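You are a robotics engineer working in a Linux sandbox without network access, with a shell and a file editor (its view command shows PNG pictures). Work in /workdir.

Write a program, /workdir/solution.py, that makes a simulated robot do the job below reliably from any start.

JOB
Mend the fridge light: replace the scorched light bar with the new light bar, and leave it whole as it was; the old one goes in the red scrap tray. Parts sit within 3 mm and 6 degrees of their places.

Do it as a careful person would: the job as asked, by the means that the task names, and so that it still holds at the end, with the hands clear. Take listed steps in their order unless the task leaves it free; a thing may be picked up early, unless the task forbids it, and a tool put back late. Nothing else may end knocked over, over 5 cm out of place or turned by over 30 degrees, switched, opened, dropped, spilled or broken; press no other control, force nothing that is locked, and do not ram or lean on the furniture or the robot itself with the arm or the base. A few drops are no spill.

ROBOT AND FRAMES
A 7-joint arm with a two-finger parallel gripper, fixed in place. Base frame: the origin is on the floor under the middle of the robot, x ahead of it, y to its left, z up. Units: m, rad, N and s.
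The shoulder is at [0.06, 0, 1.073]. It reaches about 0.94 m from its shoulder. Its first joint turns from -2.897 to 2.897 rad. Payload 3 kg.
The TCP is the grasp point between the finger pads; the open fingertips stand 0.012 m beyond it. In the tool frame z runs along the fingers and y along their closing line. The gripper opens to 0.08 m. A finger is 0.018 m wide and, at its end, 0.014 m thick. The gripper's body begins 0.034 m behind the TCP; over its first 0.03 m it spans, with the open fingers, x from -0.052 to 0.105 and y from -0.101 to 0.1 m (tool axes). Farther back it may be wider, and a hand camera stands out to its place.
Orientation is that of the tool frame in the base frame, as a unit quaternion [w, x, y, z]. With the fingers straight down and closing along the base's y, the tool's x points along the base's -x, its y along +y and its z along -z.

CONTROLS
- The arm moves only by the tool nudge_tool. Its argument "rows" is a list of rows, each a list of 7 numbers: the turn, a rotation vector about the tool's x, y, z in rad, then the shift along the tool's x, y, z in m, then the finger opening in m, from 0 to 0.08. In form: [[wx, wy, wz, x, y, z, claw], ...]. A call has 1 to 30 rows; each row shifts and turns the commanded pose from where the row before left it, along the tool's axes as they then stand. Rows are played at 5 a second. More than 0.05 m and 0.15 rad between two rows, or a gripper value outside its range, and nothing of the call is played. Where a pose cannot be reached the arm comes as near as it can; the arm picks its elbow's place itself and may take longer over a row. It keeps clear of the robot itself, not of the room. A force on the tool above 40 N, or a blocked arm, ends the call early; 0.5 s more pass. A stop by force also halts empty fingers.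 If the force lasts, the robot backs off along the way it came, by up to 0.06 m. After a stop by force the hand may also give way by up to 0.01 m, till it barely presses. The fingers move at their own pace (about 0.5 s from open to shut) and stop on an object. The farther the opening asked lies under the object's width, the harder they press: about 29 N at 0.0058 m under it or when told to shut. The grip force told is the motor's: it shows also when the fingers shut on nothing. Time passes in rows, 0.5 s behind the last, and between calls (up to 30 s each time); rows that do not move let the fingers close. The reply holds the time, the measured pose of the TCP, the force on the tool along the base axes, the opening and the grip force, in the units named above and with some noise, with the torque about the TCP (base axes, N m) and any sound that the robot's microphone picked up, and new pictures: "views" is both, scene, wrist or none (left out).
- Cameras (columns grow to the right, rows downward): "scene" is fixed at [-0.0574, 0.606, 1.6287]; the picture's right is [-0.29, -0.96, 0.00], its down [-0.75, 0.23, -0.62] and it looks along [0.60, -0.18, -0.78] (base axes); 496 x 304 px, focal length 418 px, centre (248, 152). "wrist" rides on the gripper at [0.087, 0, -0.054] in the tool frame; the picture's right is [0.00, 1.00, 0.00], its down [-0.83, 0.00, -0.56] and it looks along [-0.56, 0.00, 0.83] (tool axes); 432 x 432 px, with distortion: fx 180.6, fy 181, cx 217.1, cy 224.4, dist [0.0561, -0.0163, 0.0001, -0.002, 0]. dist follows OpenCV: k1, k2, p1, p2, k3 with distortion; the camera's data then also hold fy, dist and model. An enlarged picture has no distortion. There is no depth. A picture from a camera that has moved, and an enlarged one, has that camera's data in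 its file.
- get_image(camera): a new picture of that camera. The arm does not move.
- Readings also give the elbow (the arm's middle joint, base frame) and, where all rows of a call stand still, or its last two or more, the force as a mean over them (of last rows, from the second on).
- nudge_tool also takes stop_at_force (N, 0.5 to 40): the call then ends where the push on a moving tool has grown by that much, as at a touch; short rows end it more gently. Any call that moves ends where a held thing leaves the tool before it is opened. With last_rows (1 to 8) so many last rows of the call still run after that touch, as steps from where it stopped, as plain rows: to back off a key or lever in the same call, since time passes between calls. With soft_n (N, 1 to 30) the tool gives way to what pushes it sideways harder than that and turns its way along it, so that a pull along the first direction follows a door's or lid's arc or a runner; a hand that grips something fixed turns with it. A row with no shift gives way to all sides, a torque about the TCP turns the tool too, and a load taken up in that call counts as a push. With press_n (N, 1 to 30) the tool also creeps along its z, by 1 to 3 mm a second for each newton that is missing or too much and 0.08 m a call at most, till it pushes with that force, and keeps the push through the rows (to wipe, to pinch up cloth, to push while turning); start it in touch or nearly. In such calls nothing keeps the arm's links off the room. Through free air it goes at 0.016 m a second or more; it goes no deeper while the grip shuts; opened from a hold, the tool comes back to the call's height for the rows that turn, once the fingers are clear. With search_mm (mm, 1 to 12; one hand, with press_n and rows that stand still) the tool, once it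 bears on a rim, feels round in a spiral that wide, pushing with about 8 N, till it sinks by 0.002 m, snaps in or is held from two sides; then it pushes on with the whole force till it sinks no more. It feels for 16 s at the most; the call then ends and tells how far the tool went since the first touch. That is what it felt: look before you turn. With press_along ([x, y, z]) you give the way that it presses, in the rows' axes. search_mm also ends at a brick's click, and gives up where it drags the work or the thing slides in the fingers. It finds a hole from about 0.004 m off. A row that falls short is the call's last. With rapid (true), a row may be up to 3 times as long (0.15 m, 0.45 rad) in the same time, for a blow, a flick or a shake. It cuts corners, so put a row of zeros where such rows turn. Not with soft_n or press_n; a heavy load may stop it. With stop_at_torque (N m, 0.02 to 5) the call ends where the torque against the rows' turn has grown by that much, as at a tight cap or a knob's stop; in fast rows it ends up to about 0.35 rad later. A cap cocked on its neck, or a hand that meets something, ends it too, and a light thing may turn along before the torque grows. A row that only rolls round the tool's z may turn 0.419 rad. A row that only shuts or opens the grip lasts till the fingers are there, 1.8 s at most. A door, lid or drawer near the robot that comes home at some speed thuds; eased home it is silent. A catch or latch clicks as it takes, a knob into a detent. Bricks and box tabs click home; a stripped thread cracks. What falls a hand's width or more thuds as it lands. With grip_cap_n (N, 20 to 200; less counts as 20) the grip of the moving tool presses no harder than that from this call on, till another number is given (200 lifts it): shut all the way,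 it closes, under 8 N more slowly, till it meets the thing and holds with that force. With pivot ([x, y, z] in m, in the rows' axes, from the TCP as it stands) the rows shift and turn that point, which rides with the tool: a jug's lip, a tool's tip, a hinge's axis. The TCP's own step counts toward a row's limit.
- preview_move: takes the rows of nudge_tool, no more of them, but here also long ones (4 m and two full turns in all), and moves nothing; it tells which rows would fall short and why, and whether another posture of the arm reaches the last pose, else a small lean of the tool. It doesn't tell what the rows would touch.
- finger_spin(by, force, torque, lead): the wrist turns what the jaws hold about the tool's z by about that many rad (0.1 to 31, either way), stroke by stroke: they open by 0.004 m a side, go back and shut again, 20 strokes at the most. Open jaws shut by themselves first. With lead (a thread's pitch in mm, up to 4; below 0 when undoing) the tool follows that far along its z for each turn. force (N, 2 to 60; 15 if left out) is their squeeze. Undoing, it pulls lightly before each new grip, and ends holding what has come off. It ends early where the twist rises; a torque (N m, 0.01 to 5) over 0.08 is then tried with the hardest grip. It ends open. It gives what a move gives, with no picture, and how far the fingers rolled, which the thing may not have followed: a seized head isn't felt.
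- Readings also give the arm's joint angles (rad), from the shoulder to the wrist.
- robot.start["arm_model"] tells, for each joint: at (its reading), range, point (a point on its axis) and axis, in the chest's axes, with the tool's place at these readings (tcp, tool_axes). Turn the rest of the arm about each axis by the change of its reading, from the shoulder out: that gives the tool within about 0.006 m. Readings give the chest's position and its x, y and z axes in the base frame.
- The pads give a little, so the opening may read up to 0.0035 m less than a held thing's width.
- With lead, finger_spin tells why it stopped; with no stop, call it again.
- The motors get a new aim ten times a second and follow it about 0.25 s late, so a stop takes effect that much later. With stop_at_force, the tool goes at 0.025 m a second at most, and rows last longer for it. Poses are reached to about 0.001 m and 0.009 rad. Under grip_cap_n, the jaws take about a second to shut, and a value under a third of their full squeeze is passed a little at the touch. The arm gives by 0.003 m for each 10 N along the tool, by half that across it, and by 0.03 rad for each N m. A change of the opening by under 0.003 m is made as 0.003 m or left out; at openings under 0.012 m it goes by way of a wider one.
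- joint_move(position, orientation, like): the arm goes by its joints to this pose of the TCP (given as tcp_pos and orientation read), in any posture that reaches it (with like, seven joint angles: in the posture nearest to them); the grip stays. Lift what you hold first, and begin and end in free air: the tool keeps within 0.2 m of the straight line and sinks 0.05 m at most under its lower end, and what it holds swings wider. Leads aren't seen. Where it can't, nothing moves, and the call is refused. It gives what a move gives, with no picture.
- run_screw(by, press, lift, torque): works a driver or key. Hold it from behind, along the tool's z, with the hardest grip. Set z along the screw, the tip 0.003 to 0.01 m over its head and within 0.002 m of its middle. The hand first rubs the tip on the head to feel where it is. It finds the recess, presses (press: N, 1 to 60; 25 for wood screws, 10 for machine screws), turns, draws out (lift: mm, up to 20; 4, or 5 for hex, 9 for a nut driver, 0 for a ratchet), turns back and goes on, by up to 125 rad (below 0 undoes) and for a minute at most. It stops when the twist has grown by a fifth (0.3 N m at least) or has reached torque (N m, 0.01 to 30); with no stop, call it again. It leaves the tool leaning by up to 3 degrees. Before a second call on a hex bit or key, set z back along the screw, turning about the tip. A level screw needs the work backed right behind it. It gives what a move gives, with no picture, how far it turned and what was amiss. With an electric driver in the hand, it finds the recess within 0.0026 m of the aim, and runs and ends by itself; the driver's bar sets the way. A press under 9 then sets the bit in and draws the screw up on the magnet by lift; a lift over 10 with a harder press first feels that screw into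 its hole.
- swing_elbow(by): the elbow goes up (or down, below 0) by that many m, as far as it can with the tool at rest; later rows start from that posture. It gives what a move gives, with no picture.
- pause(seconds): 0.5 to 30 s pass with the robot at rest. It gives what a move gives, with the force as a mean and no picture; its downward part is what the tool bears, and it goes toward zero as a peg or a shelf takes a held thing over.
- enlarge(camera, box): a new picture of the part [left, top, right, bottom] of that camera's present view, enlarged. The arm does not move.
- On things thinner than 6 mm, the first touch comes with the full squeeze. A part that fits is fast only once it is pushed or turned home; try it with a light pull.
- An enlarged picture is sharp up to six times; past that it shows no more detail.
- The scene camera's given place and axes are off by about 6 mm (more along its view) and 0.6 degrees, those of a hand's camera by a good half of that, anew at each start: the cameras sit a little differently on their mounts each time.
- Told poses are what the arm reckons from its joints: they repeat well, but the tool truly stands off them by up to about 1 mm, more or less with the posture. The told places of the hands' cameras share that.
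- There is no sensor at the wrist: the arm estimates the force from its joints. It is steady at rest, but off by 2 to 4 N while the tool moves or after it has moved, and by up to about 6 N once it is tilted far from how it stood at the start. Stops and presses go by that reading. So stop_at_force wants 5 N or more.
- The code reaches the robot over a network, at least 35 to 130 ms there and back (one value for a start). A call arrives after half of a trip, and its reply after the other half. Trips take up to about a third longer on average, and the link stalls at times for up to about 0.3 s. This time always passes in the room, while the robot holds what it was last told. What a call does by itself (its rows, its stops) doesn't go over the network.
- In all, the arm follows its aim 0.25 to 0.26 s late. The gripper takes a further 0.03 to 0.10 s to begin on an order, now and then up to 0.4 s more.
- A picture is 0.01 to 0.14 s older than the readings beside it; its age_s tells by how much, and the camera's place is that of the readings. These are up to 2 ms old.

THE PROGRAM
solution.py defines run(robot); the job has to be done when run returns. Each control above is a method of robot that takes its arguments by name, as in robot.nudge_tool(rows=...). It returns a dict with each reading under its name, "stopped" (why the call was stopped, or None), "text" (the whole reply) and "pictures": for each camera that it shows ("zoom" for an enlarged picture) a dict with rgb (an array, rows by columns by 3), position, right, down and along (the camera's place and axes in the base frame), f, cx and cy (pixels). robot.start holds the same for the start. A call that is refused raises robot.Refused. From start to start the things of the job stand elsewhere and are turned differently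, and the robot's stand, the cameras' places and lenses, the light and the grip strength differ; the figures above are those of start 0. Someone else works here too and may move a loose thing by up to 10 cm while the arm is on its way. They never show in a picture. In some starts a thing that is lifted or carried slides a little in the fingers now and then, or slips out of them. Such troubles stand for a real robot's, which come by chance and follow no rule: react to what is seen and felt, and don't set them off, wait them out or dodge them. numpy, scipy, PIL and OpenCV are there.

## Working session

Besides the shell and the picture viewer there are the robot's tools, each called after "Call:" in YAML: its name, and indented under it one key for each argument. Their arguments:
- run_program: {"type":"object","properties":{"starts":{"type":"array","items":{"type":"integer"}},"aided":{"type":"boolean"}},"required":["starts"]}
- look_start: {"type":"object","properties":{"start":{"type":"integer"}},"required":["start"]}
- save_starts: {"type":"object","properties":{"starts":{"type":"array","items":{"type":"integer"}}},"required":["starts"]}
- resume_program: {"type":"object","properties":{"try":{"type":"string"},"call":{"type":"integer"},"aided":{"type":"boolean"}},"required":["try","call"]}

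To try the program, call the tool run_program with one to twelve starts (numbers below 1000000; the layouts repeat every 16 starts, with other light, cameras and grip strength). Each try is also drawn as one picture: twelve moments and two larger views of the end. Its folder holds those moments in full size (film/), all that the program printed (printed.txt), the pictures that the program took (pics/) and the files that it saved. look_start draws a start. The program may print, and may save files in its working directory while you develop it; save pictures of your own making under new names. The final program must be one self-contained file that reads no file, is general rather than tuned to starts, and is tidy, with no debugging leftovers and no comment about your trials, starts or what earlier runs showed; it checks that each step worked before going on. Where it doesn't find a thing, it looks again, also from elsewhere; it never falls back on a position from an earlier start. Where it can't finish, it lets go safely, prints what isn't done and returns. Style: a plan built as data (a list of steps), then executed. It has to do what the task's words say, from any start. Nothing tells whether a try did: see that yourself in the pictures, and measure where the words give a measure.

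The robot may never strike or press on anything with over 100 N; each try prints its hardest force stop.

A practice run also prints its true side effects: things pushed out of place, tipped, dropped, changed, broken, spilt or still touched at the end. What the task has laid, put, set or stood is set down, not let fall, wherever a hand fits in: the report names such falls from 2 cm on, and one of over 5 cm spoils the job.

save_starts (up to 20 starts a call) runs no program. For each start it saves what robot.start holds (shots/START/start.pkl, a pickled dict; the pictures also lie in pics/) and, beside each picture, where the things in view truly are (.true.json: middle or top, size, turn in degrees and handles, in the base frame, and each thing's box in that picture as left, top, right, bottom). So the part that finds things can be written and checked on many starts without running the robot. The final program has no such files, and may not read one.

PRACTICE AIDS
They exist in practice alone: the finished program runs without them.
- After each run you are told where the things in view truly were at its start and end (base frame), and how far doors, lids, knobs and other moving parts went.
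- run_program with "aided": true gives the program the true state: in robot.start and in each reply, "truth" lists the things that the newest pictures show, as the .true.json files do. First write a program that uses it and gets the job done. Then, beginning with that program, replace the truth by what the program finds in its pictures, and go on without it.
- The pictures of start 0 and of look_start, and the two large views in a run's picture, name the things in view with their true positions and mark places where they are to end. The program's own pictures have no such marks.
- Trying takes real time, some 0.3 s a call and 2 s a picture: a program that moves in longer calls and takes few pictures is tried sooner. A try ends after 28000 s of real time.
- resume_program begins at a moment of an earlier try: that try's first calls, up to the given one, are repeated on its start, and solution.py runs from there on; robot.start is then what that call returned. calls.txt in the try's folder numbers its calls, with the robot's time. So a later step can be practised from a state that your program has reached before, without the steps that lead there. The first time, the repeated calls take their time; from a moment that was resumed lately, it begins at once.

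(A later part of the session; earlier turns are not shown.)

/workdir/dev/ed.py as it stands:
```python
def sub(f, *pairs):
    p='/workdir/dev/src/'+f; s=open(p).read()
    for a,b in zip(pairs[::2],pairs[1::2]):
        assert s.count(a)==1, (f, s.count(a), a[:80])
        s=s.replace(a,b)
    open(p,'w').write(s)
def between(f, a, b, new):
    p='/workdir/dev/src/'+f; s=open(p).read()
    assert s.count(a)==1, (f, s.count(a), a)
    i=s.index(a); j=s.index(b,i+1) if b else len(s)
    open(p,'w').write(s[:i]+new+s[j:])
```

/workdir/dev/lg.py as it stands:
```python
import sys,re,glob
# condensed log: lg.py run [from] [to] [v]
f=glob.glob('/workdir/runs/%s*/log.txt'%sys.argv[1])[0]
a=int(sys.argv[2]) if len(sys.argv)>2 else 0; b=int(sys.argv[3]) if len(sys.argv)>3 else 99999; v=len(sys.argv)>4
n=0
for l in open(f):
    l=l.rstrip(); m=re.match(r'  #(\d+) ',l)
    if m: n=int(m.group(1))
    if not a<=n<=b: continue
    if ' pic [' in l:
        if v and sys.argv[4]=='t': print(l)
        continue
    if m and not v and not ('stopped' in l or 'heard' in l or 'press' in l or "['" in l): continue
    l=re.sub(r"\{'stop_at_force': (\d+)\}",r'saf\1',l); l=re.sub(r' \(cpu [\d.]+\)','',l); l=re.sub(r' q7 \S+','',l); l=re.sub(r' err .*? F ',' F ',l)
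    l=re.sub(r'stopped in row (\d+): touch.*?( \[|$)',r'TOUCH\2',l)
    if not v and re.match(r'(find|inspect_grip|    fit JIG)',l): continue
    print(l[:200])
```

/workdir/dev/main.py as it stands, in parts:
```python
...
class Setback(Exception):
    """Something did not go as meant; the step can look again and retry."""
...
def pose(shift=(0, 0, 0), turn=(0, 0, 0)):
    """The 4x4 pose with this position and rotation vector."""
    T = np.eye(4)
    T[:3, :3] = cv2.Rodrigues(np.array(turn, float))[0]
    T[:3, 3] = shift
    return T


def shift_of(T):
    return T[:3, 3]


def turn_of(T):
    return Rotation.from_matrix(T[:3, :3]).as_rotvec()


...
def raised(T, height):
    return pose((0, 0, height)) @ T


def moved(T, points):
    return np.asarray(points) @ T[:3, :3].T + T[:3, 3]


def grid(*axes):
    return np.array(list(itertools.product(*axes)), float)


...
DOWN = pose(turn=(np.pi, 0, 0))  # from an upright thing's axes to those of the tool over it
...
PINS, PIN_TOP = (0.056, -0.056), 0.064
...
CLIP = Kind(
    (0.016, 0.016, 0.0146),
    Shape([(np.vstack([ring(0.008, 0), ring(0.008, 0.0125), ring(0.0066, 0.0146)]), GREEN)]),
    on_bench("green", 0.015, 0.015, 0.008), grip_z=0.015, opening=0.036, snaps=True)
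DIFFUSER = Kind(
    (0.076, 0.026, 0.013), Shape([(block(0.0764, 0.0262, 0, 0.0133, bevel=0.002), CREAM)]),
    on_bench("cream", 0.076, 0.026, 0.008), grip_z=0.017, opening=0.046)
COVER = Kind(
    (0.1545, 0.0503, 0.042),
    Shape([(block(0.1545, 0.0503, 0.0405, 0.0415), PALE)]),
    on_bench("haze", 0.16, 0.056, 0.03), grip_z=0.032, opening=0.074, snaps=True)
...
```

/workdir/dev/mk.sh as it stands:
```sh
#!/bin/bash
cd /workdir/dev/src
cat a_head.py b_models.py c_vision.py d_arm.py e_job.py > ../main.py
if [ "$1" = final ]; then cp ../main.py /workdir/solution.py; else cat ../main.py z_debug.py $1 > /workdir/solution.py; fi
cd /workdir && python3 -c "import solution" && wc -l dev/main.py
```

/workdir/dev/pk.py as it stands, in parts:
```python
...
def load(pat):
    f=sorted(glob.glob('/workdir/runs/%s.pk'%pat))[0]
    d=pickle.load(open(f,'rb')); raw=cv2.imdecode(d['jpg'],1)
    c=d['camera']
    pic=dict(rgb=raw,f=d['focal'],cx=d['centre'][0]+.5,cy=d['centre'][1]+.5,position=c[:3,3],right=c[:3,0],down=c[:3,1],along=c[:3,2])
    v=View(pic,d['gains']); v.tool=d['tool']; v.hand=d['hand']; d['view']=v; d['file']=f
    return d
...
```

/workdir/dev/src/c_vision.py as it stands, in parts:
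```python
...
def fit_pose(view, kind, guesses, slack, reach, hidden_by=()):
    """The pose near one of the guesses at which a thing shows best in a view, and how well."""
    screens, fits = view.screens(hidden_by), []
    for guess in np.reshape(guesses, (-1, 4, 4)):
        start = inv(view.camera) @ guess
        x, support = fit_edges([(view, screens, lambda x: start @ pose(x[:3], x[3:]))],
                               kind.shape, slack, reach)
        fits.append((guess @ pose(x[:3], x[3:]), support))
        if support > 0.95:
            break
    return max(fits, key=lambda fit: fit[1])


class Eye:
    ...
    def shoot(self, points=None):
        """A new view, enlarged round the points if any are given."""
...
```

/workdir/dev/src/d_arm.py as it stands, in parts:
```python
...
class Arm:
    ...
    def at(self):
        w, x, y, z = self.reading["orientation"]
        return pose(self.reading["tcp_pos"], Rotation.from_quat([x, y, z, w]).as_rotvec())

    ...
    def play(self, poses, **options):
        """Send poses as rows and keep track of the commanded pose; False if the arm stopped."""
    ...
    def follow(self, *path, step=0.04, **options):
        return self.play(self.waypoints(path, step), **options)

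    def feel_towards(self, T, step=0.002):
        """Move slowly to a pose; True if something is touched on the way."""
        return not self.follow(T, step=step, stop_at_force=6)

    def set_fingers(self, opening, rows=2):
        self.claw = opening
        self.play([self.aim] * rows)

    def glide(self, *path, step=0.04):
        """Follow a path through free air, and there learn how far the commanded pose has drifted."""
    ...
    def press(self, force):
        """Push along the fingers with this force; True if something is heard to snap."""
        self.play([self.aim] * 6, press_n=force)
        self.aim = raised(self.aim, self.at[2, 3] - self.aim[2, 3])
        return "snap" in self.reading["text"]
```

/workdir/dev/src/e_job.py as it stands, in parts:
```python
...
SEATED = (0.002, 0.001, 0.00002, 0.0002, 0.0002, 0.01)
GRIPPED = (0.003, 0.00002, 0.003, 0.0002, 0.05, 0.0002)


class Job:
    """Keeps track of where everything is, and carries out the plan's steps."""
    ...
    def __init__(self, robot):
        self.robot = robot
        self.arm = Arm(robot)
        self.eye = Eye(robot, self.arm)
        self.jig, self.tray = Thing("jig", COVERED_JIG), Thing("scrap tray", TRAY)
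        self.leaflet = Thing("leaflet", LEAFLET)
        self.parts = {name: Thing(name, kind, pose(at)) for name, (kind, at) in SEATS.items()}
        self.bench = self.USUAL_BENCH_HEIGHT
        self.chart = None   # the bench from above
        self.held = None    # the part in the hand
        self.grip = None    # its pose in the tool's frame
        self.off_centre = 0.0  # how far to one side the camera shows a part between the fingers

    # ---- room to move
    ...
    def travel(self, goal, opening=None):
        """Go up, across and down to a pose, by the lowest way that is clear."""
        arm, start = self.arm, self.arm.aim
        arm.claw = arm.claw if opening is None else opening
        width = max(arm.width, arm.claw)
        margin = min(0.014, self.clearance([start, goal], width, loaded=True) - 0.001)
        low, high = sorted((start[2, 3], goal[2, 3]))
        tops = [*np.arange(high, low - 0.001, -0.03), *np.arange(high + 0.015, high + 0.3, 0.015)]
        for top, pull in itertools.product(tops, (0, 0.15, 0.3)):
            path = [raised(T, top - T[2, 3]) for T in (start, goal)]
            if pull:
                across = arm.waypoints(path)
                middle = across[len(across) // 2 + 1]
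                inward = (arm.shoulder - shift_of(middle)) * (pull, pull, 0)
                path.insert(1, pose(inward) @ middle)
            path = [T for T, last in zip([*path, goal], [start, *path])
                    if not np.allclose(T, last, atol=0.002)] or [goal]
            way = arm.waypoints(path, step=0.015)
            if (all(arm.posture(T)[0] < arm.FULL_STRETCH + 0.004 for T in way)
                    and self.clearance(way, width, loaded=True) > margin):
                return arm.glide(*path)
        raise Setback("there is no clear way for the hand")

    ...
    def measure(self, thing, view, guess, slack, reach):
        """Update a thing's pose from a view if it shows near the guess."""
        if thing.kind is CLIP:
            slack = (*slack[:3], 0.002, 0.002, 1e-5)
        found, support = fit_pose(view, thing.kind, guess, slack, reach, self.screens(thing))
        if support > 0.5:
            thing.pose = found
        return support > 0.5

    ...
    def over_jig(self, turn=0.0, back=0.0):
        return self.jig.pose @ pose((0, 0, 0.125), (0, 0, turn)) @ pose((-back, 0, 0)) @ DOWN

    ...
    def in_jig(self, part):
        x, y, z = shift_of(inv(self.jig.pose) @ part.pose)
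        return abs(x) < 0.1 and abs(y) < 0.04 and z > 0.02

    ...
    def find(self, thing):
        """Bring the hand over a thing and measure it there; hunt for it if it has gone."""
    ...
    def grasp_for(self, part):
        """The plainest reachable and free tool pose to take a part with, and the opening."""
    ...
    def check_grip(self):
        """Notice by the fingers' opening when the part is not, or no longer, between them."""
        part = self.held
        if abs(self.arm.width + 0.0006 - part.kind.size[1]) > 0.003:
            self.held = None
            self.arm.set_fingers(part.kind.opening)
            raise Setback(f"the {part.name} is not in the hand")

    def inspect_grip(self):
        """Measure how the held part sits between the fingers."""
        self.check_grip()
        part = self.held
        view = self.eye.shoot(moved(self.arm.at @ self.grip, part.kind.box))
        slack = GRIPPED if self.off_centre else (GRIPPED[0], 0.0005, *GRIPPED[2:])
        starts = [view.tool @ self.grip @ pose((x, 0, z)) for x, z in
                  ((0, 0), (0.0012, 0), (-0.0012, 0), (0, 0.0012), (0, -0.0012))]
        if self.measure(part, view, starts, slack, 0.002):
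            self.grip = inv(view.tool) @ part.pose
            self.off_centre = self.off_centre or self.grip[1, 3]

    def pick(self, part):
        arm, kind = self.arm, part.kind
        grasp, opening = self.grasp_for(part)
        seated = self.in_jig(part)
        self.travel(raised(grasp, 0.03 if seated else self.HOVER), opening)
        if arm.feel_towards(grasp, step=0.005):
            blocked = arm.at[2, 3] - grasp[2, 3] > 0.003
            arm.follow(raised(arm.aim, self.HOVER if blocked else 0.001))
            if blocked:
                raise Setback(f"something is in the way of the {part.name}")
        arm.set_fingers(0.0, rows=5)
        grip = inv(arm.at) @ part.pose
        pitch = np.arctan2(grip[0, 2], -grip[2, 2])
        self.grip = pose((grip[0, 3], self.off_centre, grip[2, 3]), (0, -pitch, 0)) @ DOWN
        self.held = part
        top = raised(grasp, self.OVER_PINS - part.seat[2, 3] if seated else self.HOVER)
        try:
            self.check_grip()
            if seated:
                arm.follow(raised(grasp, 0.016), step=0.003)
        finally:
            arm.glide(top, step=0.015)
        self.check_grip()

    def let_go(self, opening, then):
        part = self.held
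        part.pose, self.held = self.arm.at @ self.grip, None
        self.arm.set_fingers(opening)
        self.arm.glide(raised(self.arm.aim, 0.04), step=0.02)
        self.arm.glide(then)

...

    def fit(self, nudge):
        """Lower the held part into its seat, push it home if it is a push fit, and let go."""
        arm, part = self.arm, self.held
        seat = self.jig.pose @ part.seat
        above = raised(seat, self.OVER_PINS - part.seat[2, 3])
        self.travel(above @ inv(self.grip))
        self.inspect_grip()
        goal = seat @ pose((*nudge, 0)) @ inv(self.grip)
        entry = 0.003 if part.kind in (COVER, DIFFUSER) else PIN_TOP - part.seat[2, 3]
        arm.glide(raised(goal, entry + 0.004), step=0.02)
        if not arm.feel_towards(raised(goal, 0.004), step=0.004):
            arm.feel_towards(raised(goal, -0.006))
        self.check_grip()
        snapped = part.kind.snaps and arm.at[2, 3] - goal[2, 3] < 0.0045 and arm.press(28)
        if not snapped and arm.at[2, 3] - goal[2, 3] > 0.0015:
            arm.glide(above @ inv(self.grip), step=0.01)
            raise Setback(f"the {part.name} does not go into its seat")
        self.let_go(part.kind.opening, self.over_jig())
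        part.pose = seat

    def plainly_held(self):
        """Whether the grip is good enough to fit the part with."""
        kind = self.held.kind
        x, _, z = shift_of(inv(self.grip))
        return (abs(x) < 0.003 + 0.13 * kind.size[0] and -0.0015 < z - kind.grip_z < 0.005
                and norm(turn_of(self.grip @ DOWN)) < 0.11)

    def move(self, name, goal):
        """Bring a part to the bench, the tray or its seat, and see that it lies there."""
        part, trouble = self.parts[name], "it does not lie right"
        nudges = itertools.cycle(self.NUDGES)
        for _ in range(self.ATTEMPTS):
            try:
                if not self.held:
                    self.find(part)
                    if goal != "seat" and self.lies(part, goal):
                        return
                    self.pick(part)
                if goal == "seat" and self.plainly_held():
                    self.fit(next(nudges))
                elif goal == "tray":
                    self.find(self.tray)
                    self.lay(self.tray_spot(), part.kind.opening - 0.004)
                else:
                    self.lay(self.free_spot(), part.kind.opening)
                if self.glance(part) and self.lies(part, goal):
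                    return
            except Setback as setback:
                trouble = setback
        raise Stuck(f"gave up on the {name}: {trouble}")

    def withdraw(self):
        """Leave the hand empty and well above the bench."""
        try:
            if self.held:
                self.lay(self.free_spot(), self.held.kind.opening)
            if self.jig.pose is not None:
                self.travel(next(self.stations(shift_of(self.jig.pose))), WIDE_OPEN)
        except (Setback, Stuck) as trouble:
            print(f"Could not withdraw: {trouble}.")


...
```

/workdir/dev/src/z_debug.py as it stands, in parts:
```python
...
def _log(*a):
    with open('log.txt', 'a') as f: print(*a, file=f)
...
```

```bash
cd /workdir && python3 dev/lg.py 012_start25 0 175 v | cut -c1-170 | head -230
```

```text
hunt
  #1 t4.8 n17  at 369.6 378.6 1100.8 | 250 120 -2244  F [-0.5, -1.0, 1.0] w80.0/80 g0
    matches white [[0.713, 0.367, 0.923, -0.935], [0.309, 0.847, 0.878, -0.785], [0.215, 0.277, 0.698, -0.785], [0.201, 0.477, 0.793, -0.835]]
    fit LEAFLET sup 1.00  at 362.3 934.3 740.0 | -0 -0 -945  moved -11.9 2.6 -0.0 | -0 -0 -10
    matches white [[0.322, 0.316, 0.723, 2.3], [0.252, 0.283, 0.768, 1.4], [0.231, 0.508, 0.831, 0.7], [0.207, 0.311, 0.736, 3.0]]
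    fit COVERED_JIG sup 0.93  at 309.1 734.2 733.7 | -1 0 2357  moved 12.7 -2.4 -6.3 | 0 1 57
calibrate
  #5 t13.0 n19  at -0.5 -0.0 125.3 | 3 -1 -1501  F [-0.3, 0.0, 0.4] w80.0/80 g0
  #7 t18.5 n24  at -2.6 -39.6 124.8 | 5 -5 1500  F [-0.1, 0.4, 0.1] w80.0/80 g0
  #9 t21.6 n12  at -0.6 -0.0 124.7 | 1 -2 -4  F [0.0, -0.2, 0.7] w80.0/80 g0
  #11 t23.4 n6 saf6 at -0.6 -0.1 96.4 | 1 -2 -4  F [0.4, -0.5, 1.8] w20.6/20 g0
  #12 t24.8 n12 saf6 at -0.5 0.1 95.4 | 1 -2 -4  F [0.3, -0.7, 2.2] w20.6/20 g0 stopped in row 4: the force on the tool changed by as much a
  #13 t26.0 n1  at -0.4 0.3 124.9 | -3 -3 -4  F [0.8, -0.4, 0.8] w79.8/80 g0
   correction -0.4 0.8 -7.9 | -6 -2 -1 jig 308.5 731.9 740.5 | 0 0 -783
hunt
  #14 t31.1 n21  at 134.1 -113.7 360.0 | 132 195 -1222  F [-0.8, 0.2, -0.1] w79.8/80 g0
    matches white [[0.909, 0.361, 0.946, -0.94], [0.333, 0.491, 0.761, 0.71], [0.285, 0.251, 1.101, -0.99], [0.237, 0.476, 0.801, -0.84]]
    fit LEAFLET sup 0.90  at -107.3 188.6 -0.0 | -0 0 -161  moved 6.1 0.5 -0.0 | -0 0 -4
    matches red [[0.808, 0.543, 0.555, 2.1], [0.338, 0.543, 0.555, 1.5], [0.319, 0.543, 0.555, 2.7], [0.212, 0.553, 0.597, 0.6]]
    fit TRAY sup 1.00  at 292.6 41.9 -0.3 | -0 3 2857  moved -0.9 -2.6 -0.3 | 2 0 -26
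    matches white [[0.327, 0.308, 0.552, 0.8], [0.184, 0.25, 0.815, 1.0], [0.154, 0.345, 0.662, 2.8], [0.149, 0.355, 0.692, 0.2]]
    fit NEW_BAR sup 0.96  at 127.3 -128.4 0.0 | 1 0 1586  moved -0.5 -1.1 0.0 | 0 -0 3
move cover bench
find cover
  #18 t40.8 n21  at -0.1 -0.0 124.2 | -4 0 3  F [0.4, 0.7, 0.0] w79.8/80 g0
    fit JIG sup 0.99  at -0.2 -0.3 -0.0 | 0 -0 -2  moved -0.2 -0.3 -0.0 | 0 -0 -2
    fit COVER sup 1.00  at -1.0 -0.1 34.0 | 0 0 3  moved -1.1 -0.4 0.0 | 0 0 1
pick cover
  #20 t42.2 n1  at -1.3 0.2 95.5 | -3 1 5  F [-0.1, -0.3, 0.0] w73.7/74 g0
  #21 t44.0 n6 saf6 at -0.9 0.0 65.9 | -3 1 5  F [-0.5, -0.3, 2.1] w73.7/74 g0
  #22 t45.8 n5  at -0.9 0.2 66.0 | -4 0 3  F [-0.6, -0.8, 2.3] w50.2/0 g38
  #23 t47.5 n6  at -0.9 0.3 82.1 | -6 -0 5  F [-0.4, -0.8, 0.1] w50.2/0 g39  ['heard: pop']
  #24 t48.5 n2  at -1.3 -0.4 109.3 | -6 -0 5  F [-0.3, 0.2, 0.5] w50.5/0 g39
   grip 0.1 -0.0 32.0 | 0 0 0
lay
  #25 t50.4 n6  at -12.1 -137.6 84.9 | 4 2 3  F [-1.0, -0.8, 0.8] w50.5/0 g39
inspect_grip
    fit COVER sup 0.99  at -10.4 -137.5 53.2 | 4 3 1  moved 2.1 -0.8 0.4 | 0 -0 -0
   grip -2.0 0.8 31.6 | -0 1 0
  #27 t53.2 n10 saf6 at -14.3 -136.5 36.0 | 2 1 3  F [-0.1, 1.1, 1.4] w50.5/0 g38
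  #28 t54.8 n7 saf6 at -14.5 -136.1 31.8 | 2 1 3  F [0.3, 1.2, 2.4] w50.5/0 g38 stopped in row 5: the force on the tool changed by as much a
  #29 t56.0 n2  at -14.5 -136.1 31.7 | 2 1 3  F [0.4, 1.3, 1.8] w74.5/74 g0
  #30 t57.2 n3  at -14.4 -136.8 71.1 | 2 1 3  F [-0.7, -1.1, -0.2] w74.5/74 g0
  #31 t58.0 n1  at -14.4 -136.8 83.6 | 2 1 3  F [-0.8, -1.9, -0.1] w74.5/74 g0
    fit COVER sup 1.00  at -12.9 -136.7 0.4 | 0 3 1  moved -0.4 0.2 0.4 | 0 3 -1
move diffuser bench
find diffuser
  #33 t60.8 n7  at -0.2 -0.2 125.3 | 2 1 3  F [0.3, -0.3, 1.0] w80.0/80 g0
    fit JIG sup 0.95  at 0.3 0.1 0.0 | 0 -0 -1  moved 0.3 0.1 0.0 | 0 -0 -1
    fit DIFFUSER sup 1.00  at 0.0 -0.2 56.0 | 0 -0 2  moved 0.1 -0.4 0.0 | 0 -0 -1
pick diffuser
  #35 t63.0 n1  at 1.0 0.3 102.4 | 2 1 -5  F [-0.5, 0.8, 0.2] w46.1/46 g0
  #36 t64.8 n6 saf6 at -0.3 0.5 72.9 | 2 1 -5  F [-0.6, -0.4, 0.6] w46.1/46 g0
  #37 t66.6 n5  at -0.3 0.4 72.7 | 2 1 -5  F [-0.7, -0.5, 0.4] w25.2/0 g39
  #38 t68.4 n6  at -0.5 0.3 88.3 | 2 1 -5  F [-1.2, -0.8, -1.9] w25.2/0 g39
  #39 t69.1 n1  at -0.5 0.1 95.2 | 2 1 -5  F [-0.9, -0.6, -2.3] w25.2/0 g39
   grip -0.3 0.8 16.7 | 0 1 0
lay
  #40 t72.2 n11  at 224.7 -61.3 68.6 | 4 2 -5  F [-0.5, -1.3, 1.6] w25.2/0 g39
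inspect_grip
    fit DIFFUSER sup 0.86  at 224.2 -61.6 51.0 | 3 12 -6  moved -0.5 0.0 -0.9 | -0 9 0
   grip -0.0 0.8 17.6 | 0 -9 -0
  #42 t75.1 n10 saf6 at 224.4 -61.7 22.3 | 5 -7 3  F [0.6, 0.7, 2.3] w25.2/0 g39
  #43 t76.9 n7 saf6 at 224.7 -61.1 16.4 | 3 -3 5  F [0.7, -0.5, 1.2] w25.2/0 g39 stopped in row 6: the force on the tool changed by as much a
  #44 t78.1 n2  at 224.6 -61.0 16.4 | -6 -7 5  F [0.9, -0.8, 0.8] w46.1/46 g0
  #45 t79.3 n3  at 224.9 -61.3 55.8 | -6 -7 5  F [-1.0, 0.1, -0.1] w46.1/46 g0
  #46 t80.0 n1  at 225.6 -62.2 69.2 | -3 -8 -4  F [-0.3, 0.2, 0.4] w46.1/46 g0
    fit DIFFUSER sup 1.00  at 225.0 -61.1 -0.2 | 0 1 8  moved 0.4 0.7 -0.2 | 0 1 3
move first clip bench
find first clip
  #48 t82.6 n9  at -0.0 -0.1 125.8 | -0 -4 1  F [-0.3, -1.0, 0.6] w80.0/80 g0
    fit JIG sup 0.96  at 0.0 -0.0 0.0 | 0 -0 0  moved 0.0 -0.0 0.0 | 0 -0 0
    fit CLIP sup 1.00  at 56.0 -0.2 56.0 | 0 0 2  moved 0.2 -0.5 0.0 | 0 0 -0
pick first clip
  #50 t84.2 n4  at 55.9 -0.2 101.1 | -3 1 0  F [0.1, 0.7, 0.7] w36.2/36 g0
  #51 t86.2 n7 saf6 at 55.6 0.3 71.1 | -3 1 0  F [0.8, 0.3, 1.6] w36.2/36 g0
  #52 t88.0 n5  at 55.6 0.1 71.3 | -3 1 0  F [0.5, -0.1, 2.1] w15.1/0 g39
  #53 t89.7 n6  at 55.6 -0.2 88.0 | 1 3 0  F [-0.7, 0.5, -0.6] w15.1/0 g39  ['heard: pop']
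  #54 t90.5 n1  at 55.4 -0.2 93.5 | -1 2 0  F [-0.4, 0.4, 0.2] w15.1/0 g39
   grip -0.4 0.8 15.3 | 0 1 0
lay
  #55 t92.8 n7  at 187.3 -124.0 67.4 | 1 3 0  F [-0.7, -0.3, 0.6] w15.1/0 g39
inspect_grip
    fit CLIP sup 0.98  at 187.1 -124.3 52.8 | 3 3 0  moved 0.1 0.0 0.6 | -0 0 -0
   grip -0.5 0.8 14.7 | 0 1 0
  #57 t95.5 n10 saf6 at 186.8 -124.1 19.3 | 1 3 0  F [-0.7, -0.4, 0.9] w15.1/0 g39
  #58 t97.1 n7 saf6 at 186.9 -123.6 14.9 | 1 3 0  F [-0.2, -0.2, 1.1] w15.1/0 g39 stopped in row 5: the force on the tool changed by as much a
  #59 t98.2 n2  at 186.8 -123.7 14.9 | 1 3 0  F [-0.2, -0.1, 0.4] w36.0/36 g0
  #60 t99.4 n3  at 186.7 -123.5 54.9 | 1 3 0  F [-0.8, -0.1, -0.3] w36.0/36 g0
  #61 t100.3 n1  at 187.1 -124.4 67.1 | 1 3 0  F [-0.9, -1.1, -1.4] w36.0/36 g0
    fit CLIP sup 1.00  at 186.5 -123.9 0.4 | 0 -0 0  moved -0.9 0.4 0.4 | 0 -0 -0
move second clip bench
find second clip
  #63 t102.8 n9  at -0.1 -0.2 126.2 | -4 0 0  F [-0.3, -1.0, 1.3] w79.8/80 g0
    fit JIG sup 0.97  at -0.4 -0.5 -0.0 | 0 0 1  moved -0.4 -0.5 -0.0 | 0 0 1
    fit CLIP sup 1.00  at -56.4 -0.2 56.0 | 0 -0 1  moved -0.7 -0.8 0.0 | 0 -0 0
pick second clip
  #65 t104.5 n4  at -56.6 -0.0 101.2 | -0 0 -0  F [-1.0, -0.5, 1.8] w36.0/36 g0
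  #66 t106.5 n7 saf6 at -56.1 0.0 71.3 | 2 1 -0  F [0.3, -0.4, 2.6] w36.0/36 g0
  #67 t108.2 n5  at -56.1 0.7 71.5 | 4 2 -2  F [1.0, 1.8, 2.1] w15.1/0 g39
  #68 t110.0 n6  at -56.3 -0.2 87.3 | 2 1 -2  F [-1.9, -0.1, -0.9] w15.1/0 g39  ['heard: pop']
  #69 t110.8 n1  at -56.3 -0.5 92.6 | -0 0 -0  F [-0.9, 0.1, 0.1] w15.1/0 g40
   grip 0.3 0.8 15.5 | 0 2 0
lay
  #70 t113.3 n8  at -212.5 -148.9 67.4 | 1 3 -2  F [0.3, -0.7, 1.4] w15.1/0 g39
inspect_grip
    fit CLIP sup 0.98  at -211.8 -149.2 52.8 | 2 2 -2  moved 1.2 0.0 0.7 | -0 0 -0
   grip -0.9 0.8 14.8 | 0 2 0
  #72 t116.0 n10 saf6 at -213.5 -148.5 19.8 | -0 0 -0  F [-0.4, 0.8, 2.2] w15.1/0 g39
  #73 t117.7 n7 saf6 at -214.0 -147.7 15.2 | -1 2 -0  F [-0.5, 0.6, 2.5] w15.1/0 g39 stopped in row 6: the force on the tool changed by as much a
  #74 t118.9 n2  at -213.4 -148.6 14.9 | -1 2 -0  F [-0.5, 1.5, 1.8] w36.0/36 g0
  #75 t120.1 n3  at -213.2 -148.5 54.5 | -0 0 -2  F [0.0, -0.4, -0.2] w36.0/36 g0
  #76 t120.8 n1  at -214.0 -149.3 66.4 | -1 2 -0  F [-0.4, -0.6, -0.2] w36.0/36 g0
    fit CLIP sup 1.00  at -213.6 -147.8 0.6 | 0 -0 -0  moved -0.5 0.7 0.6 | 0 -0 0
move reflector bench
find reflector
  #78 t123.5 n10  at 0.0 -0.5 125.6 | 2 5 -0  F [-0.6, -0.4, -0.3] w80.0/80 g0
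    fit JIG sup 0.97  at 0.1 0.8 0.0 | 0 -0 -2  moved 0.1 0.8 0.0 | 0 -0 -2
    fit REFLECTOR sup 0.66  at 0.0 0.2 46.0 | 0 0 -1  moved -0.1 0.4 0.0 | 0 0 -4
pick reflector
  #80 t124.5 n1  at -0.4 1.2 91.8 | 5 4 -0  F [-0.5, 0.2, 0.6] w53.9/54 g0
  #81 t126.4 n7 saf6 at 1.1 -0.1 59.7 | 3 3 -0  F [-1.2, -0.1, 0.6] w53.9/54 g0
  #82 t128.2 n5  at 1.0 -0.4 59.2 | 1 3 -0  F [-1.4, 0.1, 0.5] w33.1/0 g39
  #83 t130.0 n6  at 1.0 -0.7 75.0 | 1 3 -0  F [-0.8, 0.2, -1.1] w33.1/0 g40
  #84 t130.9 n2  at 1.0 -0.7 90.9 | 1 3 -0  F [-1.4, -0.9, -1.1] w33.1/0 g39
   grip 0.9 0.8 13.2 | 0 3 0
lay
  #85 t134.8 n12  at 362.9 -85.9 65.9 | 1 -2 -0  F [-0.1, -0.4, 1.3] w33.1/0 g39
inspect_grip
    fit REFLECTOR sup 0.75  at 362.0 -86.5 53.3 | 3 1 -0  moved 0.7 -0.0 0.3 | 0 3 -0
   grip 0.2 0.8 12.9 | -0 -0 0
  #87 t137.7 n10 saf6 at 362.5 -85.4 18.1 | 1 -2 2  F [0.2, -1.4, 0.6] w33.1/0 g40
  #88 t139.2 n7 saf6 at 362.4 -85.4 12.9 | 2 1 2  F [0.4, -1.4, 1.2] w33.1/0 g39 stopped in row 5: the force on the tool changed by as much a
  #89 t140.4 n2  at 362.4 -85.4 12.9 | 2 1 2  F [0.5, -1.4, 1.2] w54.2/54 g0
  #90 t141.5 n3  at 362.1 -86.1 52.6 | 2 1 2  F [0.6, -0.7, -0.3] w54.2/54 g0
  #91 t142.3 n1  at 362.0 -86.4 65.0 | 2 1 2  F [1.1, -1.0, -0.9] w54.2/54 g0
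    fit REFLECTOR sup 0.88  at 362.3 -85.4 1.0 | 0 -1 2  moved 0.1 0.8 1.0 | 0 -1 1
move scorched bar tray
find scorched bar
  #93 t145.7 n13  at 0.2 0.8 124.5 | -0 -4 -0  F [0.1, -1.9, 0.4] w80.0/80 g0
    fit JIG sup 0.92  at -0.4 -0.4 0.0 | 0 -0 2  moved -0.4 -0.4 0.0 | 0 -0 2
    fit SCORCHED_BAR sup 0.81  at -0.0 -0.4 34.0 | 0 0 1  moved -0.6 -0.7 0.0 | 0 0 -1
pick scorched bar
  #95 t147.4 n2  at 1.0 -0.1 80.6 | 2 1 -2  F [-0.6, -0.4, 0.6] w38.0/38 g0
  #96 t149.2 n6 saf6 at -0.2 0.3 50.8 | 2 1 -2  F [0.0, -1.6, 2.3] w38.0/38 g0
  #97 t151.0 n5  at -0.2 0.3 50.7 | 2 1 -2  F [0.1, -1.8, 2.2] w23.2/0 g39
  #98 t152.8 n6  at -0.1 0.0 66.9 | 2 1 -2  F [0.0, -0.7, -0.4] w23.2/0 g38
  #99 t153.7 n2  at -0.3 0.1 94.4 | 2 1 -2  F [-0.6, -0.5, -1.1] w23.2/0 g39
   grip -0.2 0.8 16.7 | 0 1 0
find scrap tray
  #100 t156.3 n10  at 293.6 44.0 90.5 | 4 2 -282  F [0.4, 0.0, 2.1] w23.2/0 g39
    fit TRAY sup 0.99  at 293.0 40.2 -0.6 | 3 2 2860  moved -0.6 2.3 -0.2 | -0 -2 2
lay
  #102 t157.8 n3  at 293.1 41.5 72.6 | 2 1 -282  F [-1.3, 0.4, 0.1] w23.2/0 g39
inspect_grip
    fit SCORCHED_BAR sup 0.91  at 294.1 41.1 55.9 | 5 7 -284  moved 1.1 0.0 0.0 | -0 5 0
   grip -1.4 0.7 16.7 | 0 -4 -0
  #104 t160.7 n10 saf6 at 292.3 41.3 25.3 | 2 1 -282  F [-0.4, 0.1, 1.4] w23.2/0 g39
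  #105 t162.4 n7 saf6 at 291.8 41.9 20.6 | -1 -3 -282  F [-0.5, 0.4, 2.2] w23.2/0 g39 stopped in row 6: the force on the tool changed by as much a
  #106 t163.4 n2  at 291.9 41.9 20.6 | -1 -3 -282  F [-0.8, 0.1, 1.9] w34.2/34 g0
  #107 t164.6 n3  at 292.2 41.3 59.8 | -0 0 -282  F [0.7, 1.3, 0.7] w34.2/34 g0
  #108 t165.3 n1  at 292.2 41.6 72.6 | -0 0 -282  F [0.0, 0.6, -0.6] w34.2/34 g0
    fit SCORCHED_BAR sup 0.92  at 292.9 41.6 4.4 | 0 1 -280  moved -0.3 0.7 1.0 | -0 1 2
move new bar seat
find new bar
  #110 t168.5 n12  at 127.9 -128.0 68.7 | -2 -1 -1557  F [0.3, -1.5, 1.8] w38.3/38 g0
    fit NEW_BAR sup 0.96  at 127.8 -129.2 0.2 | 0 1 1588  moved -1.2 0.2 0.2 | -0 1 0
pick new bar
  #112 t169.5 n1  at 128.4 -128.7 68.9 | -2 -1 -1555  F [0.1, -1.1, 1.9] w38.3/38 g0
  #113 t172.4 n11 saf6 at 128.0 -129.3 17.2 | -2 -1 -1555  F [-0.8, -0.3, 1.7] w38.3/38 g0
  #114 t174.2 n5  at 128.1 -129.2 17.3 | -2 -1 -1555  F [-0.8, -0.3, 1.7] w23.2/0 g39
  #115 t175.5 n4  at 128.0 -129.3 69.4 | -2 -1 -1557  F [0.1, -1.9, -2.1] w23.2/0 g39
   grip 0.0 0.8 17.1 | -0 -2 -0
fit
  #116 t178.9 n14  at -0.1 1.0 94.8 | 6 -4 -5  F [-0.9, -2.2, 0.5] w23.2/0 g39
inspect_grip
    fit NEW_BAR sup 0.96  at -0.3 0.8 78.1 | 7 2 -5  moved 0.4 0.0 0.0 | -0 2 0
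   grip -0.4 0.8 17.1 | 0 -3 -0
  #118 t179.8 n1  at -0.2 1.1 85.3 | -1 -9 4  F [-0.9, 0.1, 1.2] w23.2/0 g39
  #119 t181.1 n8 saf6 at 0.3 0.9 79.5 | -1 -9 2  F [-1.5, -0.9, 2.8] w23.2/0 g39 stopped in row 4: the force on the tool changed by as much a
  #120 t182.1 n2  at -0.8 1.3 95.1 | -1 -7 4  F [-1.2, 0.0, -0.8] w23.2/0 g39
!! Setback the new bar does not go into its seat
fit
  #121 t182.9 n1  at -0.8 1.3 95.0 | -1 -9 4  F [-1.2, -0.2, -0.7] w23.2/0 g39
inspect_grip
    fit NEW_BAR sup 0.97  at -0.5 0.6 78.1 | -1 -2 3  moved -0.0 0.0 0.0 | -0 0 0
   grip -0.4 0.7 17.1 | 0 -4 -0
  #123 t183.8 n1  at -0.2 0.2 85.1 | -1 -9 4  F [-0.8, 1.3, 1.2] w23.2/0 g40
  #124 t186.0 n8 saf6 at 0.3 0.2 63.0 | 2 1 -0  F [0.6, 0.8, -0.8] w23.2/0 g39 stopped in row 8: the force on the tool changed by as much a
  #125 t187.4 n4  at -0.5 0.4 95.2 | -1 2 -0  F [-0.7, -0.3, -0.4] w23.2/0 g39
!! Setback the new bar does not go into its seat
fit
  #126 t188.2 n1  at -0.5 0.6 95.3 | 1 3 -0  F [-0.6, -0.2, -0.4] w23.2/0 g39
inspect_grip
    fit NEW_BAR sup 0.97  at -0.7 0.3 78.4 | 2 8 -0  moved -0.0 0.0 -0.0 | -0 1 0
   grip -0.4 0.7 17.1 | 0 -4 -0
  #128 t189.1 n1  at 0.8 0.8 85.5 | 4 2 -0  F [-0.5, -0.2, 2.2] w23.2/0 g39
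  #129 t191.3 n8 saf6 at 1.2 0.6 55.1 | 0 -11 -0  F [-0.6, 0.7, 1.6] w23.2/0 g38
  #130 t192.8 n6 saf6 at 0.8 1.0 51.4 | -0 -4 -2  F [-0.1, -0.3, 3.0] w23.2/0 g39 stopped in row 5: the force on the tool changed by as much a
  #131 t194.0 n2  at 0.8 1.0 51.4 | -0 -4 -2  F [0.1, 0.5, 2.4] w38.3/38 g0
  #132 t195.2 n3  at 0.6 0.3 90.9 | -0 -4 -2  F [0.3, 0.8, -0.8] w38.3/38 g0
  #133 t196.0 n1  at 0.6 -0.1 124.4 | -1 -3 -2  F [-0.7, -0.1, 1.1] w38.3/38 g0
    fit JIG sup 0.76  at 0.7 0.0 -0.0 | 0 -0 -1  moved 0.7 0.0 -0.0 | 0 -0 -1
    fit NEW_BAR sup 0.99  at 0.3 0.3 34.0 | -0 -0 0  moved 1.0 0.3 -0.0 | -0 -0 -1
move reflector seat
find reflector
  #135 t199.4 n13  at 361.2 -85.8 68.4 | -0 -4 -1  F [0.3, -0.7, 2.5] w54.2/54 g0
    fit REFLECTOR sup 0.89  at 361.8 -85.2 0.9 | 0 -2 2  moved -0.2 -0.0 -0.1 | 0 -1 -0
pick reflector
  #137 t200.3 n1  at 361.3 -85.8 68.4 | 0 -6 -1  F [0.1, -0.8, 2.4] w54.2/54 g0
  #138 t203.2 n11 saf6 at 361.8 -85.5 15.6 | -3 3 1  F [-0.5, -0.1, 3.6] w54.2/54 g0
  #139 t205.0 n5  at 361.8 -85.7 15.2 | -3 3 1  F [-0.7, -0.2, 3.5] w33.1/0 g39
  #140 t206.4 n4  at 361.3 -86.0 67.2 | -6 4 1  F [-0.4, 1.1, -0.5] w33.1/0 g38
   grip 0.1 0.8 14.3 | 0 5 0
fit
  #141 t209.5 n12  at 0.0 1.0 92.2 | -0 6 -1  F [-0.6, -0.7, 0.1] w33.1/0 g38
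inspect_grip
    fit REFLECTOR sup 0.70  at -0.4 1.2 78.2 | 2 8 -1  moved 0.2 0.0 -0.8 | 0 4 0
   grip -0.3 0.8 15.1 | -0 1 -0
  #143 t210.5 n1  at 0.3 1.5 83.3 | 4 2 -1  F [-0.2, -1.1, 1.2] w33.1/0 g39
  #144 t212.1 n5 saf6 at -0.0 0.5 64.9 | 1 -2 -1  F [0.0, -0.3, 1.4] w33.1/0 g39
  #145 t213.8 n6 saf6 at -0.0 0.8 61.2 | 2 1 -1  F [0.0, -0.4, 1.6] w33.1/0 g39 stopped in row 6: the force on the tool changed by as much a
  #146 t215.0 n2  at -0.0 0.8 61.2 | 2 1 -1  F [0.0, -0.5, 1.2] w54.2/54 g0
  #147 t216.1 n3  at 0.6 0.8 100.9 | 2 1 -1  F [-0.2, -1.1, 0.7] w54.2/54 g0
  #148 t216.9 n1  at 0.2 -0.7 124.3 | -2 -1 -1  F [-1.1, -0.3, 0.6] w54.2/54 g0
    fit JIG sup 0.96  at 0.5 0.0 0.0 | 0 -0 0  moved 0.5 0.0 0.0 | 0 -0 0
    fit REFLECTOR sup 0.61  at -0.4 -0.5 46.0 | 0 0 2  moved 0.1 -0.5 0.0 | 0 0 3
move second clip seat
find second clip
  #150 t219.7 n10  at -214.8 -148.3 68.8 | -2 -1 -1  F [-0.5, -0.9, 1.8] w36.0/36 g0
```

```bash
cd /workdir && python3 dev/lg.py 012_start18 146 158 v | cut -c1-260; grep -n "left the tool" -r runs/*/calls.txt | head -3; cat runs/012_start18/printed.txt | head; python3 - <<'E'
import json
d=json.load(open('/workdir/start0/pics/000_wrist.json')); print(d)
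import glob
f=sorted(glob.glob('/workdir/runs/012_start25/pics/*.json'))[5]; print(open(f).read())
E
```

```text
    fit CLIP sup 1.00  at -198.8 -100.3 0.3 | -0 0 0  moved 0.4 -0.3 -0.1 | -0 0 0
pick second clip
  #147 t204.5 n1  at -199.0 -100.8 66.9 | -0 -4 -2  F [0.6, -0.2, -1.7] w35.9/36 g0
  #148 t207.3 n11 saf6 at -198.2 -100.3 15.9 | -0 -4 -2  F [-0.8, 1.0, -1.7] w35.9/36 g0
  #149 t209.0 n5  at -198.7 -100.1 16.2 | 0 4 -2  F [0.7, 0.5, 1.0] w15.0/0 g34
  #150 t210.4 n4  at -198.7 -100.8 66.9 | -1 2 0  F [-0.7, -0.4, -0.6] w15.0/0 g34
   grip 0.2 -0.2 15.9 | -0 4 0
fit
  #151 t211.8 n7  at -125.0 -48.8 94.6 | -4 5 0  F [-1.3, 0.1, -1.4] w0.0/0 g26 stopped in row 5: the held thing left the tool; the commande
!! Setback the arm was stopped on its way
fit
  #152 t212.8 n2  at -67.5 -8.5 94.5 | -3 3 0  F [-0.1, 0.0, -1.1] w0.0/0 g27
inspect_grip
  #153 t213.9 n2  at -67.4 -8.5 94.4 | -3 3 0  F [-0.1, 0.3, -1.1] w35.9/36 g0
!! Setback the second clip is not in the hand
find second clip
  #154 t215.9 n7  at -199.8 -100.1 67.8 | -2 4 0  F [-0.9, 0.6, -0.9] w35.9/36 g0
    fit CLIP sup 0.00  at -198.8 -100.3 0.3 | -0 0 0  moved 0.0 0.0 0.0 | -0 0 0
hunt
  #156 t220.2 n18  at -135.3 -177.9 360.3 | 94 211 -883  F [-1.1, 0.9, -0.8] w80.0/80 g0
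    matches white [[0.872, 0.312, 0.865, -0.899], [0.412, 0.247, 0.65, -0.749], [0.274, 0.207, 1.01, -0.949], [0.181, 0.447, 0.715, 0.451]]
    fit LEAFLET sup 0.88  at -187.0 148.6 0.0 | 0 0 -140  moved 2.6 1.0 0.0 | 0 0 -23
    matches green [[0.348, 0.506, 0.63, 0.0], [0.262, 0.098, 0.718, 0.0], [0.058, 0.478, 0.518, 0.0], [0.056, 0.576, 0.613, 0.0]]
    fit CLIP sup 0.46  at -237.1 -107.6 -0.0 | 0 -0 782  moved 0.2 -0.6 -0.0 | 0 -0 -0
Stopped: could not find the second clip.
Not done: push the second clip home; push the first clip home; put the diffuser back; snap the cover on.
calls 188 pics 63 ['the new bar does not go into its seat', 'the arm was stopped on its way', 'the second clip is not in the hand', 'could not find the second clip']
{'position': [0.3411, 0.0838, 1.1188], 'right': [-0.0007, 1.0, -0.0003], 'down': [0.8274, 0.0008, 0.5616], 'along': [0.5616, 0.0001, -0.8275], 'f': 180.6, 'cx': 217.1, 'cy': 224.4, 'fy': 181.0, 'dist': [0.0561, -0.0163, 0.0001, -0.002, 0], 'model': 'radial', 'age_s': 0.091}
{"position": [0.2522, 0.6689, 0.9122], "right": [-0.7565, 0.654, 0.0002], "down": [0.5399, 0.6244, 0.5645], "along": [0.369, 0.4272, -0.8254], "f": 314.3, "cx": 220.1, "cy": 246.1, "age_s": 0.099}
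```

```bash
cd /workdir && sed -n 1,60p dev/dims.py; head -30 runs/012_start25/calls.txt | cut -c1-200
```

```text
import sys; sys.path.insert(0,'dev')
from pk import *
def refit(files, make, p0, names):
    ds=[load(f[len('/workdir/runs/'):-3]) for f in files]
    p=np.array(p0,float); N=len(ds)
    Ts=[]; sl=[]
    for d in ds:
        T=d['T'].copy(); held=abs(d['slack'][4]-.05)<1e-9; loc=inv(d['jig'])@T
        if not held:
            z=min([0,.004,.034,.046,.056],key=lambda z:abs(z-loc[2,3]))
            T=pose((*T[:2,3],d['jig'][2,3]+z),(0,0,heading_of(T)))
        Ts.append(T); sl.append([.003,.003,.003,.002,.02,.02] if held else [.003,.003,.0001,.0005,.0005,.03])
    for it in range(8):
        A=[];b=[]; sup=[]
        for k,d in enumerate(ds):
            v=d['view']; sh=make(p); Tc=inv(v.camera)@Ts[k]
            i,j,t,n,tint=edge_samples(v,sh,moved(Tc,sh.corners),v.screens(d['hidden']))
            def at(sh,T): return v.pixels(moved(T,sh.corners[i]+t*(sh.corners[j]-sh.corners[i])))
            a0=at(sh,Tc); J=np.zeros((len(i),len(p)+6*N))
            for q in range(len(p)): J[:,q]=((at(make(p+1e-6*np.eye(len(p))[q]),Tc)-a0)*n).sum(1)/1e-6
            for q in range(6):
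                e=1e-6*np.eye(6)[q]; J[:,len(p)+6*k+q]=((at(sh,Tc@pose(e[:3],e[3:]))-a0)*n).sum(1)/1e-6
            off,found=nearest_edges(v,a0,n,tint,4 if it<4 else 2.5)
            w=np.sqrt(found/(1+(off/(2.5 if it<4 else 1))**2)**2); A.append(J*w[:,None]); b.append(off*w); sup.append(np.mean(found&(abs(off)<1.3)))
        A=np.vstack(A); b=np.concatenate(b); pr=np.r_[[.001]*len(p),np.concatenate(sl)]
        H=A.T@A+np.diag(pr**-2); x=np.linalg.solve(H,A.T@b); p=p+x[:len(p)]
        for k in range(N): e=x[len(p)+6*k:][:6]; Ts[k]=Ts[k]@pose(e[:3],e[3:])
    print(dict(zip(names,(p*1000).round(2).tolist())),'\n sd',(np.sqrt(np.diag(inv(H))[:len(p)])*1000).round(2),'\n sup',np.round(sup,2))
    return p,Ts,ds
if __name__=='__main__':
    g=lambda n: sorted(glob.glob('/workdir/runs/010_start5/fit/*%s.pk'%n))
    refit(g('DIFFUSER'),lambda p:Shape([(block(p[0],p[1],0,p[2],bevel=p[3]),WARM)]),[.076,.026,.0135,.002],'l w h bev'.split())
    def bar(p):
        marks=[(rect(p[0],p[1],p[2]),BLUE)]+[(rect(p[3],p[4],p[5],x*p[6]),WARM) for x in (-1.5,-.5,.5,1.5)]+[(ring(p[7],p[10],x,12),DARK) for x in PINS]
        return Shape([(block(p[8],p[9],0,p[10]),PALE)],marks)
    refit([f for f in g('NEW_BAR') if '/007' not in f and '/106' not in f],bar,[.094,.014,.012,.008,.0075,.0135,.024,.0036,.132,.024,.012],'sl sw sz ll lw lz pitch hole l w h'.split())
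    def refl(p):
        return Shape([(block(p[0],p[1],0,p[2]),None),(block(p[3],p[4],p[2],p[5]),None)],[(rect(p[0],p[1],p[2]),ANY),(rect(p[3],p[4],p[5]),ANY)]+[(ring(p[6],p[2],x,12),ANY) for x in PINS])
    refit(g('REFLECTOR'),refl,[.135,.034,.0098,.083,.033,.013,.0036],'l w h pl pw ph hole'.split())
1 4.8 s nudge_tool
2 4.8 s enlarge
3 7.5 s enlarge
4 7.6 s enlarge
5 13.0 s nudge_tool
6 13.1 s enlarge
7 18.5 s nudge_tool
8 18.6 s enlarge
9 21.6 s nudge_tool
10 21.6 s enlarge
11 23.4 s nudge_tool
12 24.8 s nudge_tool
13 26.0 s nudge_tool
14 31.1 s nudge_tool
15 31.1 s enlarge
16 33.6 s enlarge
17 35.6 s enlarge
18 40.8 s nudge_tool
19 40.9 s enlarge
20 42.2 s nudge_tool
21 44.0 s nudge_tool
22 45.8 s nudge_tool
23 47.5 s nudge_tool
24 48.5 s nudge_tool
25 50.4 s nudge_tool
26 50.4 s enlarge
27 53.2 s nudge_tool
28 54.8 s nudge_tool
29 56.0 s nudge_tool
30 57.2 s nudge_tool
```

```bash
cd /workdir && PYTHONPATH=dev python3 - <<'E'
from ed import *
sub('d_arm.py',
'''        return "snap" in self.reading["text"]''',
'''        return "snap" in self.reading["text"]

    def feel_for_hole(self):
        """Bear down lightly and spiral round until what is held sinks in."""
        self.play([self.aim] * 2, press_n=8, search_mm=3)
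        self.aim = pose(shift_of(self.at) - shift_of(self.aim)) @ self.aim''')
sub('e_job.py',
'''GRIPPED = (0.003, 0.00002, 0.003, 0.0002, 0.05, 0.0002)
''','''GRIPPED = (0.003, 0.00002, 0.003, 0.0002, 0.05, 0.0002)
ASKEW = (0.005, 0.001, 0.005, 0.05, 0.1, 0.05)
''',
'''        self.off_centre = 0.0  # how far to one side the camera shows a part between the fingers
''','''        self.sure = False   # whether that pose has been borne out by a picture
        self.off_centre = 0.0  # how far to one side the camera shows a part between the fingers
        self.pins = {}      # where the hand had each clip while that was still on its pin
''',
'''                return arm.glide(*path)''','''                return arm.glide(*path, goal)''')
between('e_job.py','    def inspect_grip(self):','    def let_go(','''    def inspect_grip(self):
        """Measure how the held part sits between the fingers, in which it may have slid."""
        self.check_grip()
        part, kind = self.held, self.held.kind
        view = self.eye.shoot(moved(self.arm.at @ self.grip, kind.box))
        expected, screens = view.tool @ self.grip, self.screens(part)
        slack = GRIPPED if self.off_centre else (GRIPPED[0], 0.0005, *GRIPPED[2:])
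        near = [expected @ pose((x, 0, z)) for x, z in
                ((0, 0), (0.0012, 0), (-0.0012, 0), (0, 0.0012), (0, -0.0012))]
        found, support = fit_pose(view, kind, near, slack, 0.002, screens)
        if support < 0.75:
            far = [expected @ pose((x, 0, z), (0, pitch, 0)) for x, z, pitch in
                   grid((0, 0.005, -0.005, 0.01, -0.01), (0, -0.005), (0, 0.12, -0.12))]
            other, better = fit_pose(view, kind, far, ASKEW, 0.004, screens)
            if better > support + 0.12:
                found, support = other, better
        self.sure = support > 0.55
        if self.sure:
            self.grip = inv(view.tool) @ found
            self.off_centre = self.off_centre or self.grip[1, 3]

    def pick(self, part):
        arm, kind = self.arm, part.kind
        grasp, opening = self.grasp_for(part)
        seated = self.in_jig(part)
        self.travel(raised(grasp, 0.03 if seated else self.HOVER), opening)
        if arm.feel_towards(grasp, step=0.005):
            blocked = arm.at[2, 3] - grasp[2, 3] > 0.003
            arm.follow(raised(arm.aim, self.HOVER if blocked else 0.001))
            if blocked:
                raise Setback(f"something is in the way of the {part.name}")
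        arm.set_fingers(0.0, rows=5)
        grip = inv(arm.at) @ part.pose
        pitch = np.arctan2(grip[0, 2], -grip[2, 2])
        self.grip = pose((grip[0, 3], self.off_centre, grip[2, 3]), (0, -pitch, 0)) @ DOWN
        self.held, self.sure = part, kind is CLIP or abs(grip[1, 1]) > 0.997
        top = raised(grasp, self.OVER_PINS - part.seat[2, 3] if seated else self.HOVER)
        try:
            self.check_grip()
            if seated and kind is CLIP and part.name not in self.pins:
                self.inspect_grip()
                self.pins[part.name] = shift_of(arm.at @ self.grip)
            if seated:
                arm.follow(raised(grasp, 0.016), step=0.003)
        finally:
            arm.glide(top, step=0.015)
        self.check_grip()

''')
between('e_job.py','    def fit(self, nudge):','    def plainly_held(','''    def seat_for_hand(self, part):
        """A part's seat, reckoned from where the hand met the two clips on their pins."""
        first, second = self.pins["first clip"], self.pins["second clip"]
        (x, y, _), (along_x, along_y, _) = (first + second) / 2, first - second
        return pose((x, y, self.bench), (0, 0, np.arctan2(along_y, along_x))) @ part.seat

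    def fit(self, nudge):
        """Lower the held part into its seat, push it home if it is a push fit, and let go."""
        arm, part = self.arm, self.held
        seat = self.seat_for_hand(part)
        above = raised(seat, self.OVER_PINS - part.seat[2, 3])
        self.travel(above @ inv(self.grip))
        self.inspect_grip()
        if not self.plainly_held():
            raise Setback(f"the {part.name} sits badly in the hand")
        goal = seat @ pose((*nudge, 0)) @ inv(self.grip)
        entry = 0.003 if part.kind in (COVER, DIFFUSER) else PIN_TOP - part.seat[2, 3]

        def height():
            self.check_grip()
            return arm.at[2, 3] - goal[2, 3]

        if not (arm.feel_towards(raised(goal, entry + 0.004), step=0.005)
                or arm.feel_towards(raised(goal, 0.004), step=0.004)):
            arm.feel_towards(raised(goal, -0.006))
        bears = 0.0045 if part.kind.snaps else 0.0015
        if bears < height() < entry + 0.003:
            arm.feel_for_hole()
        snapped = part.kind.snaps and height() < bears and arm.press(28)
        if not snapped and height() > 0.0015:
            arm.glide(raised(arm.aim, 0.02), above @ inv(self.grip), step=0.01)
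            raise Setback(f"the {part.name} does not go into its seat")
        self.let_go(part.kind.opening, self.over_jig())
        part.pose = self.jig.pose @ part.seat

''')
sub('e_job.py',
'''        return (abs(x) < 0.003 + 0.13 * kind.size[0] and -0.0015 < z - kind.grip_z < 0.005
                and norm(turn_of(self.grip @ DOWN)) < 0.11)''',
'''        return (self.sure and abs(x) < 0.003 + 0.13 * kind.size[0]
                and -0.0015 < z - kind.grip_z < 0.005
                and (abs(turn_of(self.grip @ DOWN)) < (0.02, 0.11, 0.02)).all())''',
'''                if not self.held:
                    self.find(part)''','''                if self.held:
                    self.check_grip()
                else:
                    self.find(part)''',
'''            self.held = None
            self.arm.set_fingers(part.kind.opening)
            raise Setback(f"the {part.name} is not in the hand")''',
'''            self.held = None
            self.arm.set_fingers(part.kind.opening)
            raise Setback(f"the {part.name} is not in the hand")''')
sub('c_vision.py',
'''    screens, fits = view.screens(hidden_by), []
''','''    screens, fits = view.screens(hidden_by), []
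    if kind is CLIP:  # it is round, so its turn about its axis does not show
        slack = (*slack[:5], 1e-5)
''')
sub('e_job.py','''        if thing.kind is CLIP:
            slack = (*slack[:3], 0.002, 0.002, 1e-5)
''','')
E
cat > dev/src/x_inject.py <<'E'

_sfh = Job.seat_for_hand
_rng = np.random.default_rng()
def _inj(self, part):
    a = _rng.uniform(0, 6.28); e = 0.0022 * np.array([np.cos(a), np.sin(a), 0])
    _log('   pins', {k: (inv(self.jig.pose) @ np.r_[v, 1])[:3] * 1000 for k, v in self.pins.items()}, 'inject', e * 1000)
    return _sfh(self, part) @ pose(e)
Job.seat_for_hand = _inj
E
dev/mk.sh x_inject.py
```

```text
1116 dev/main.py
```

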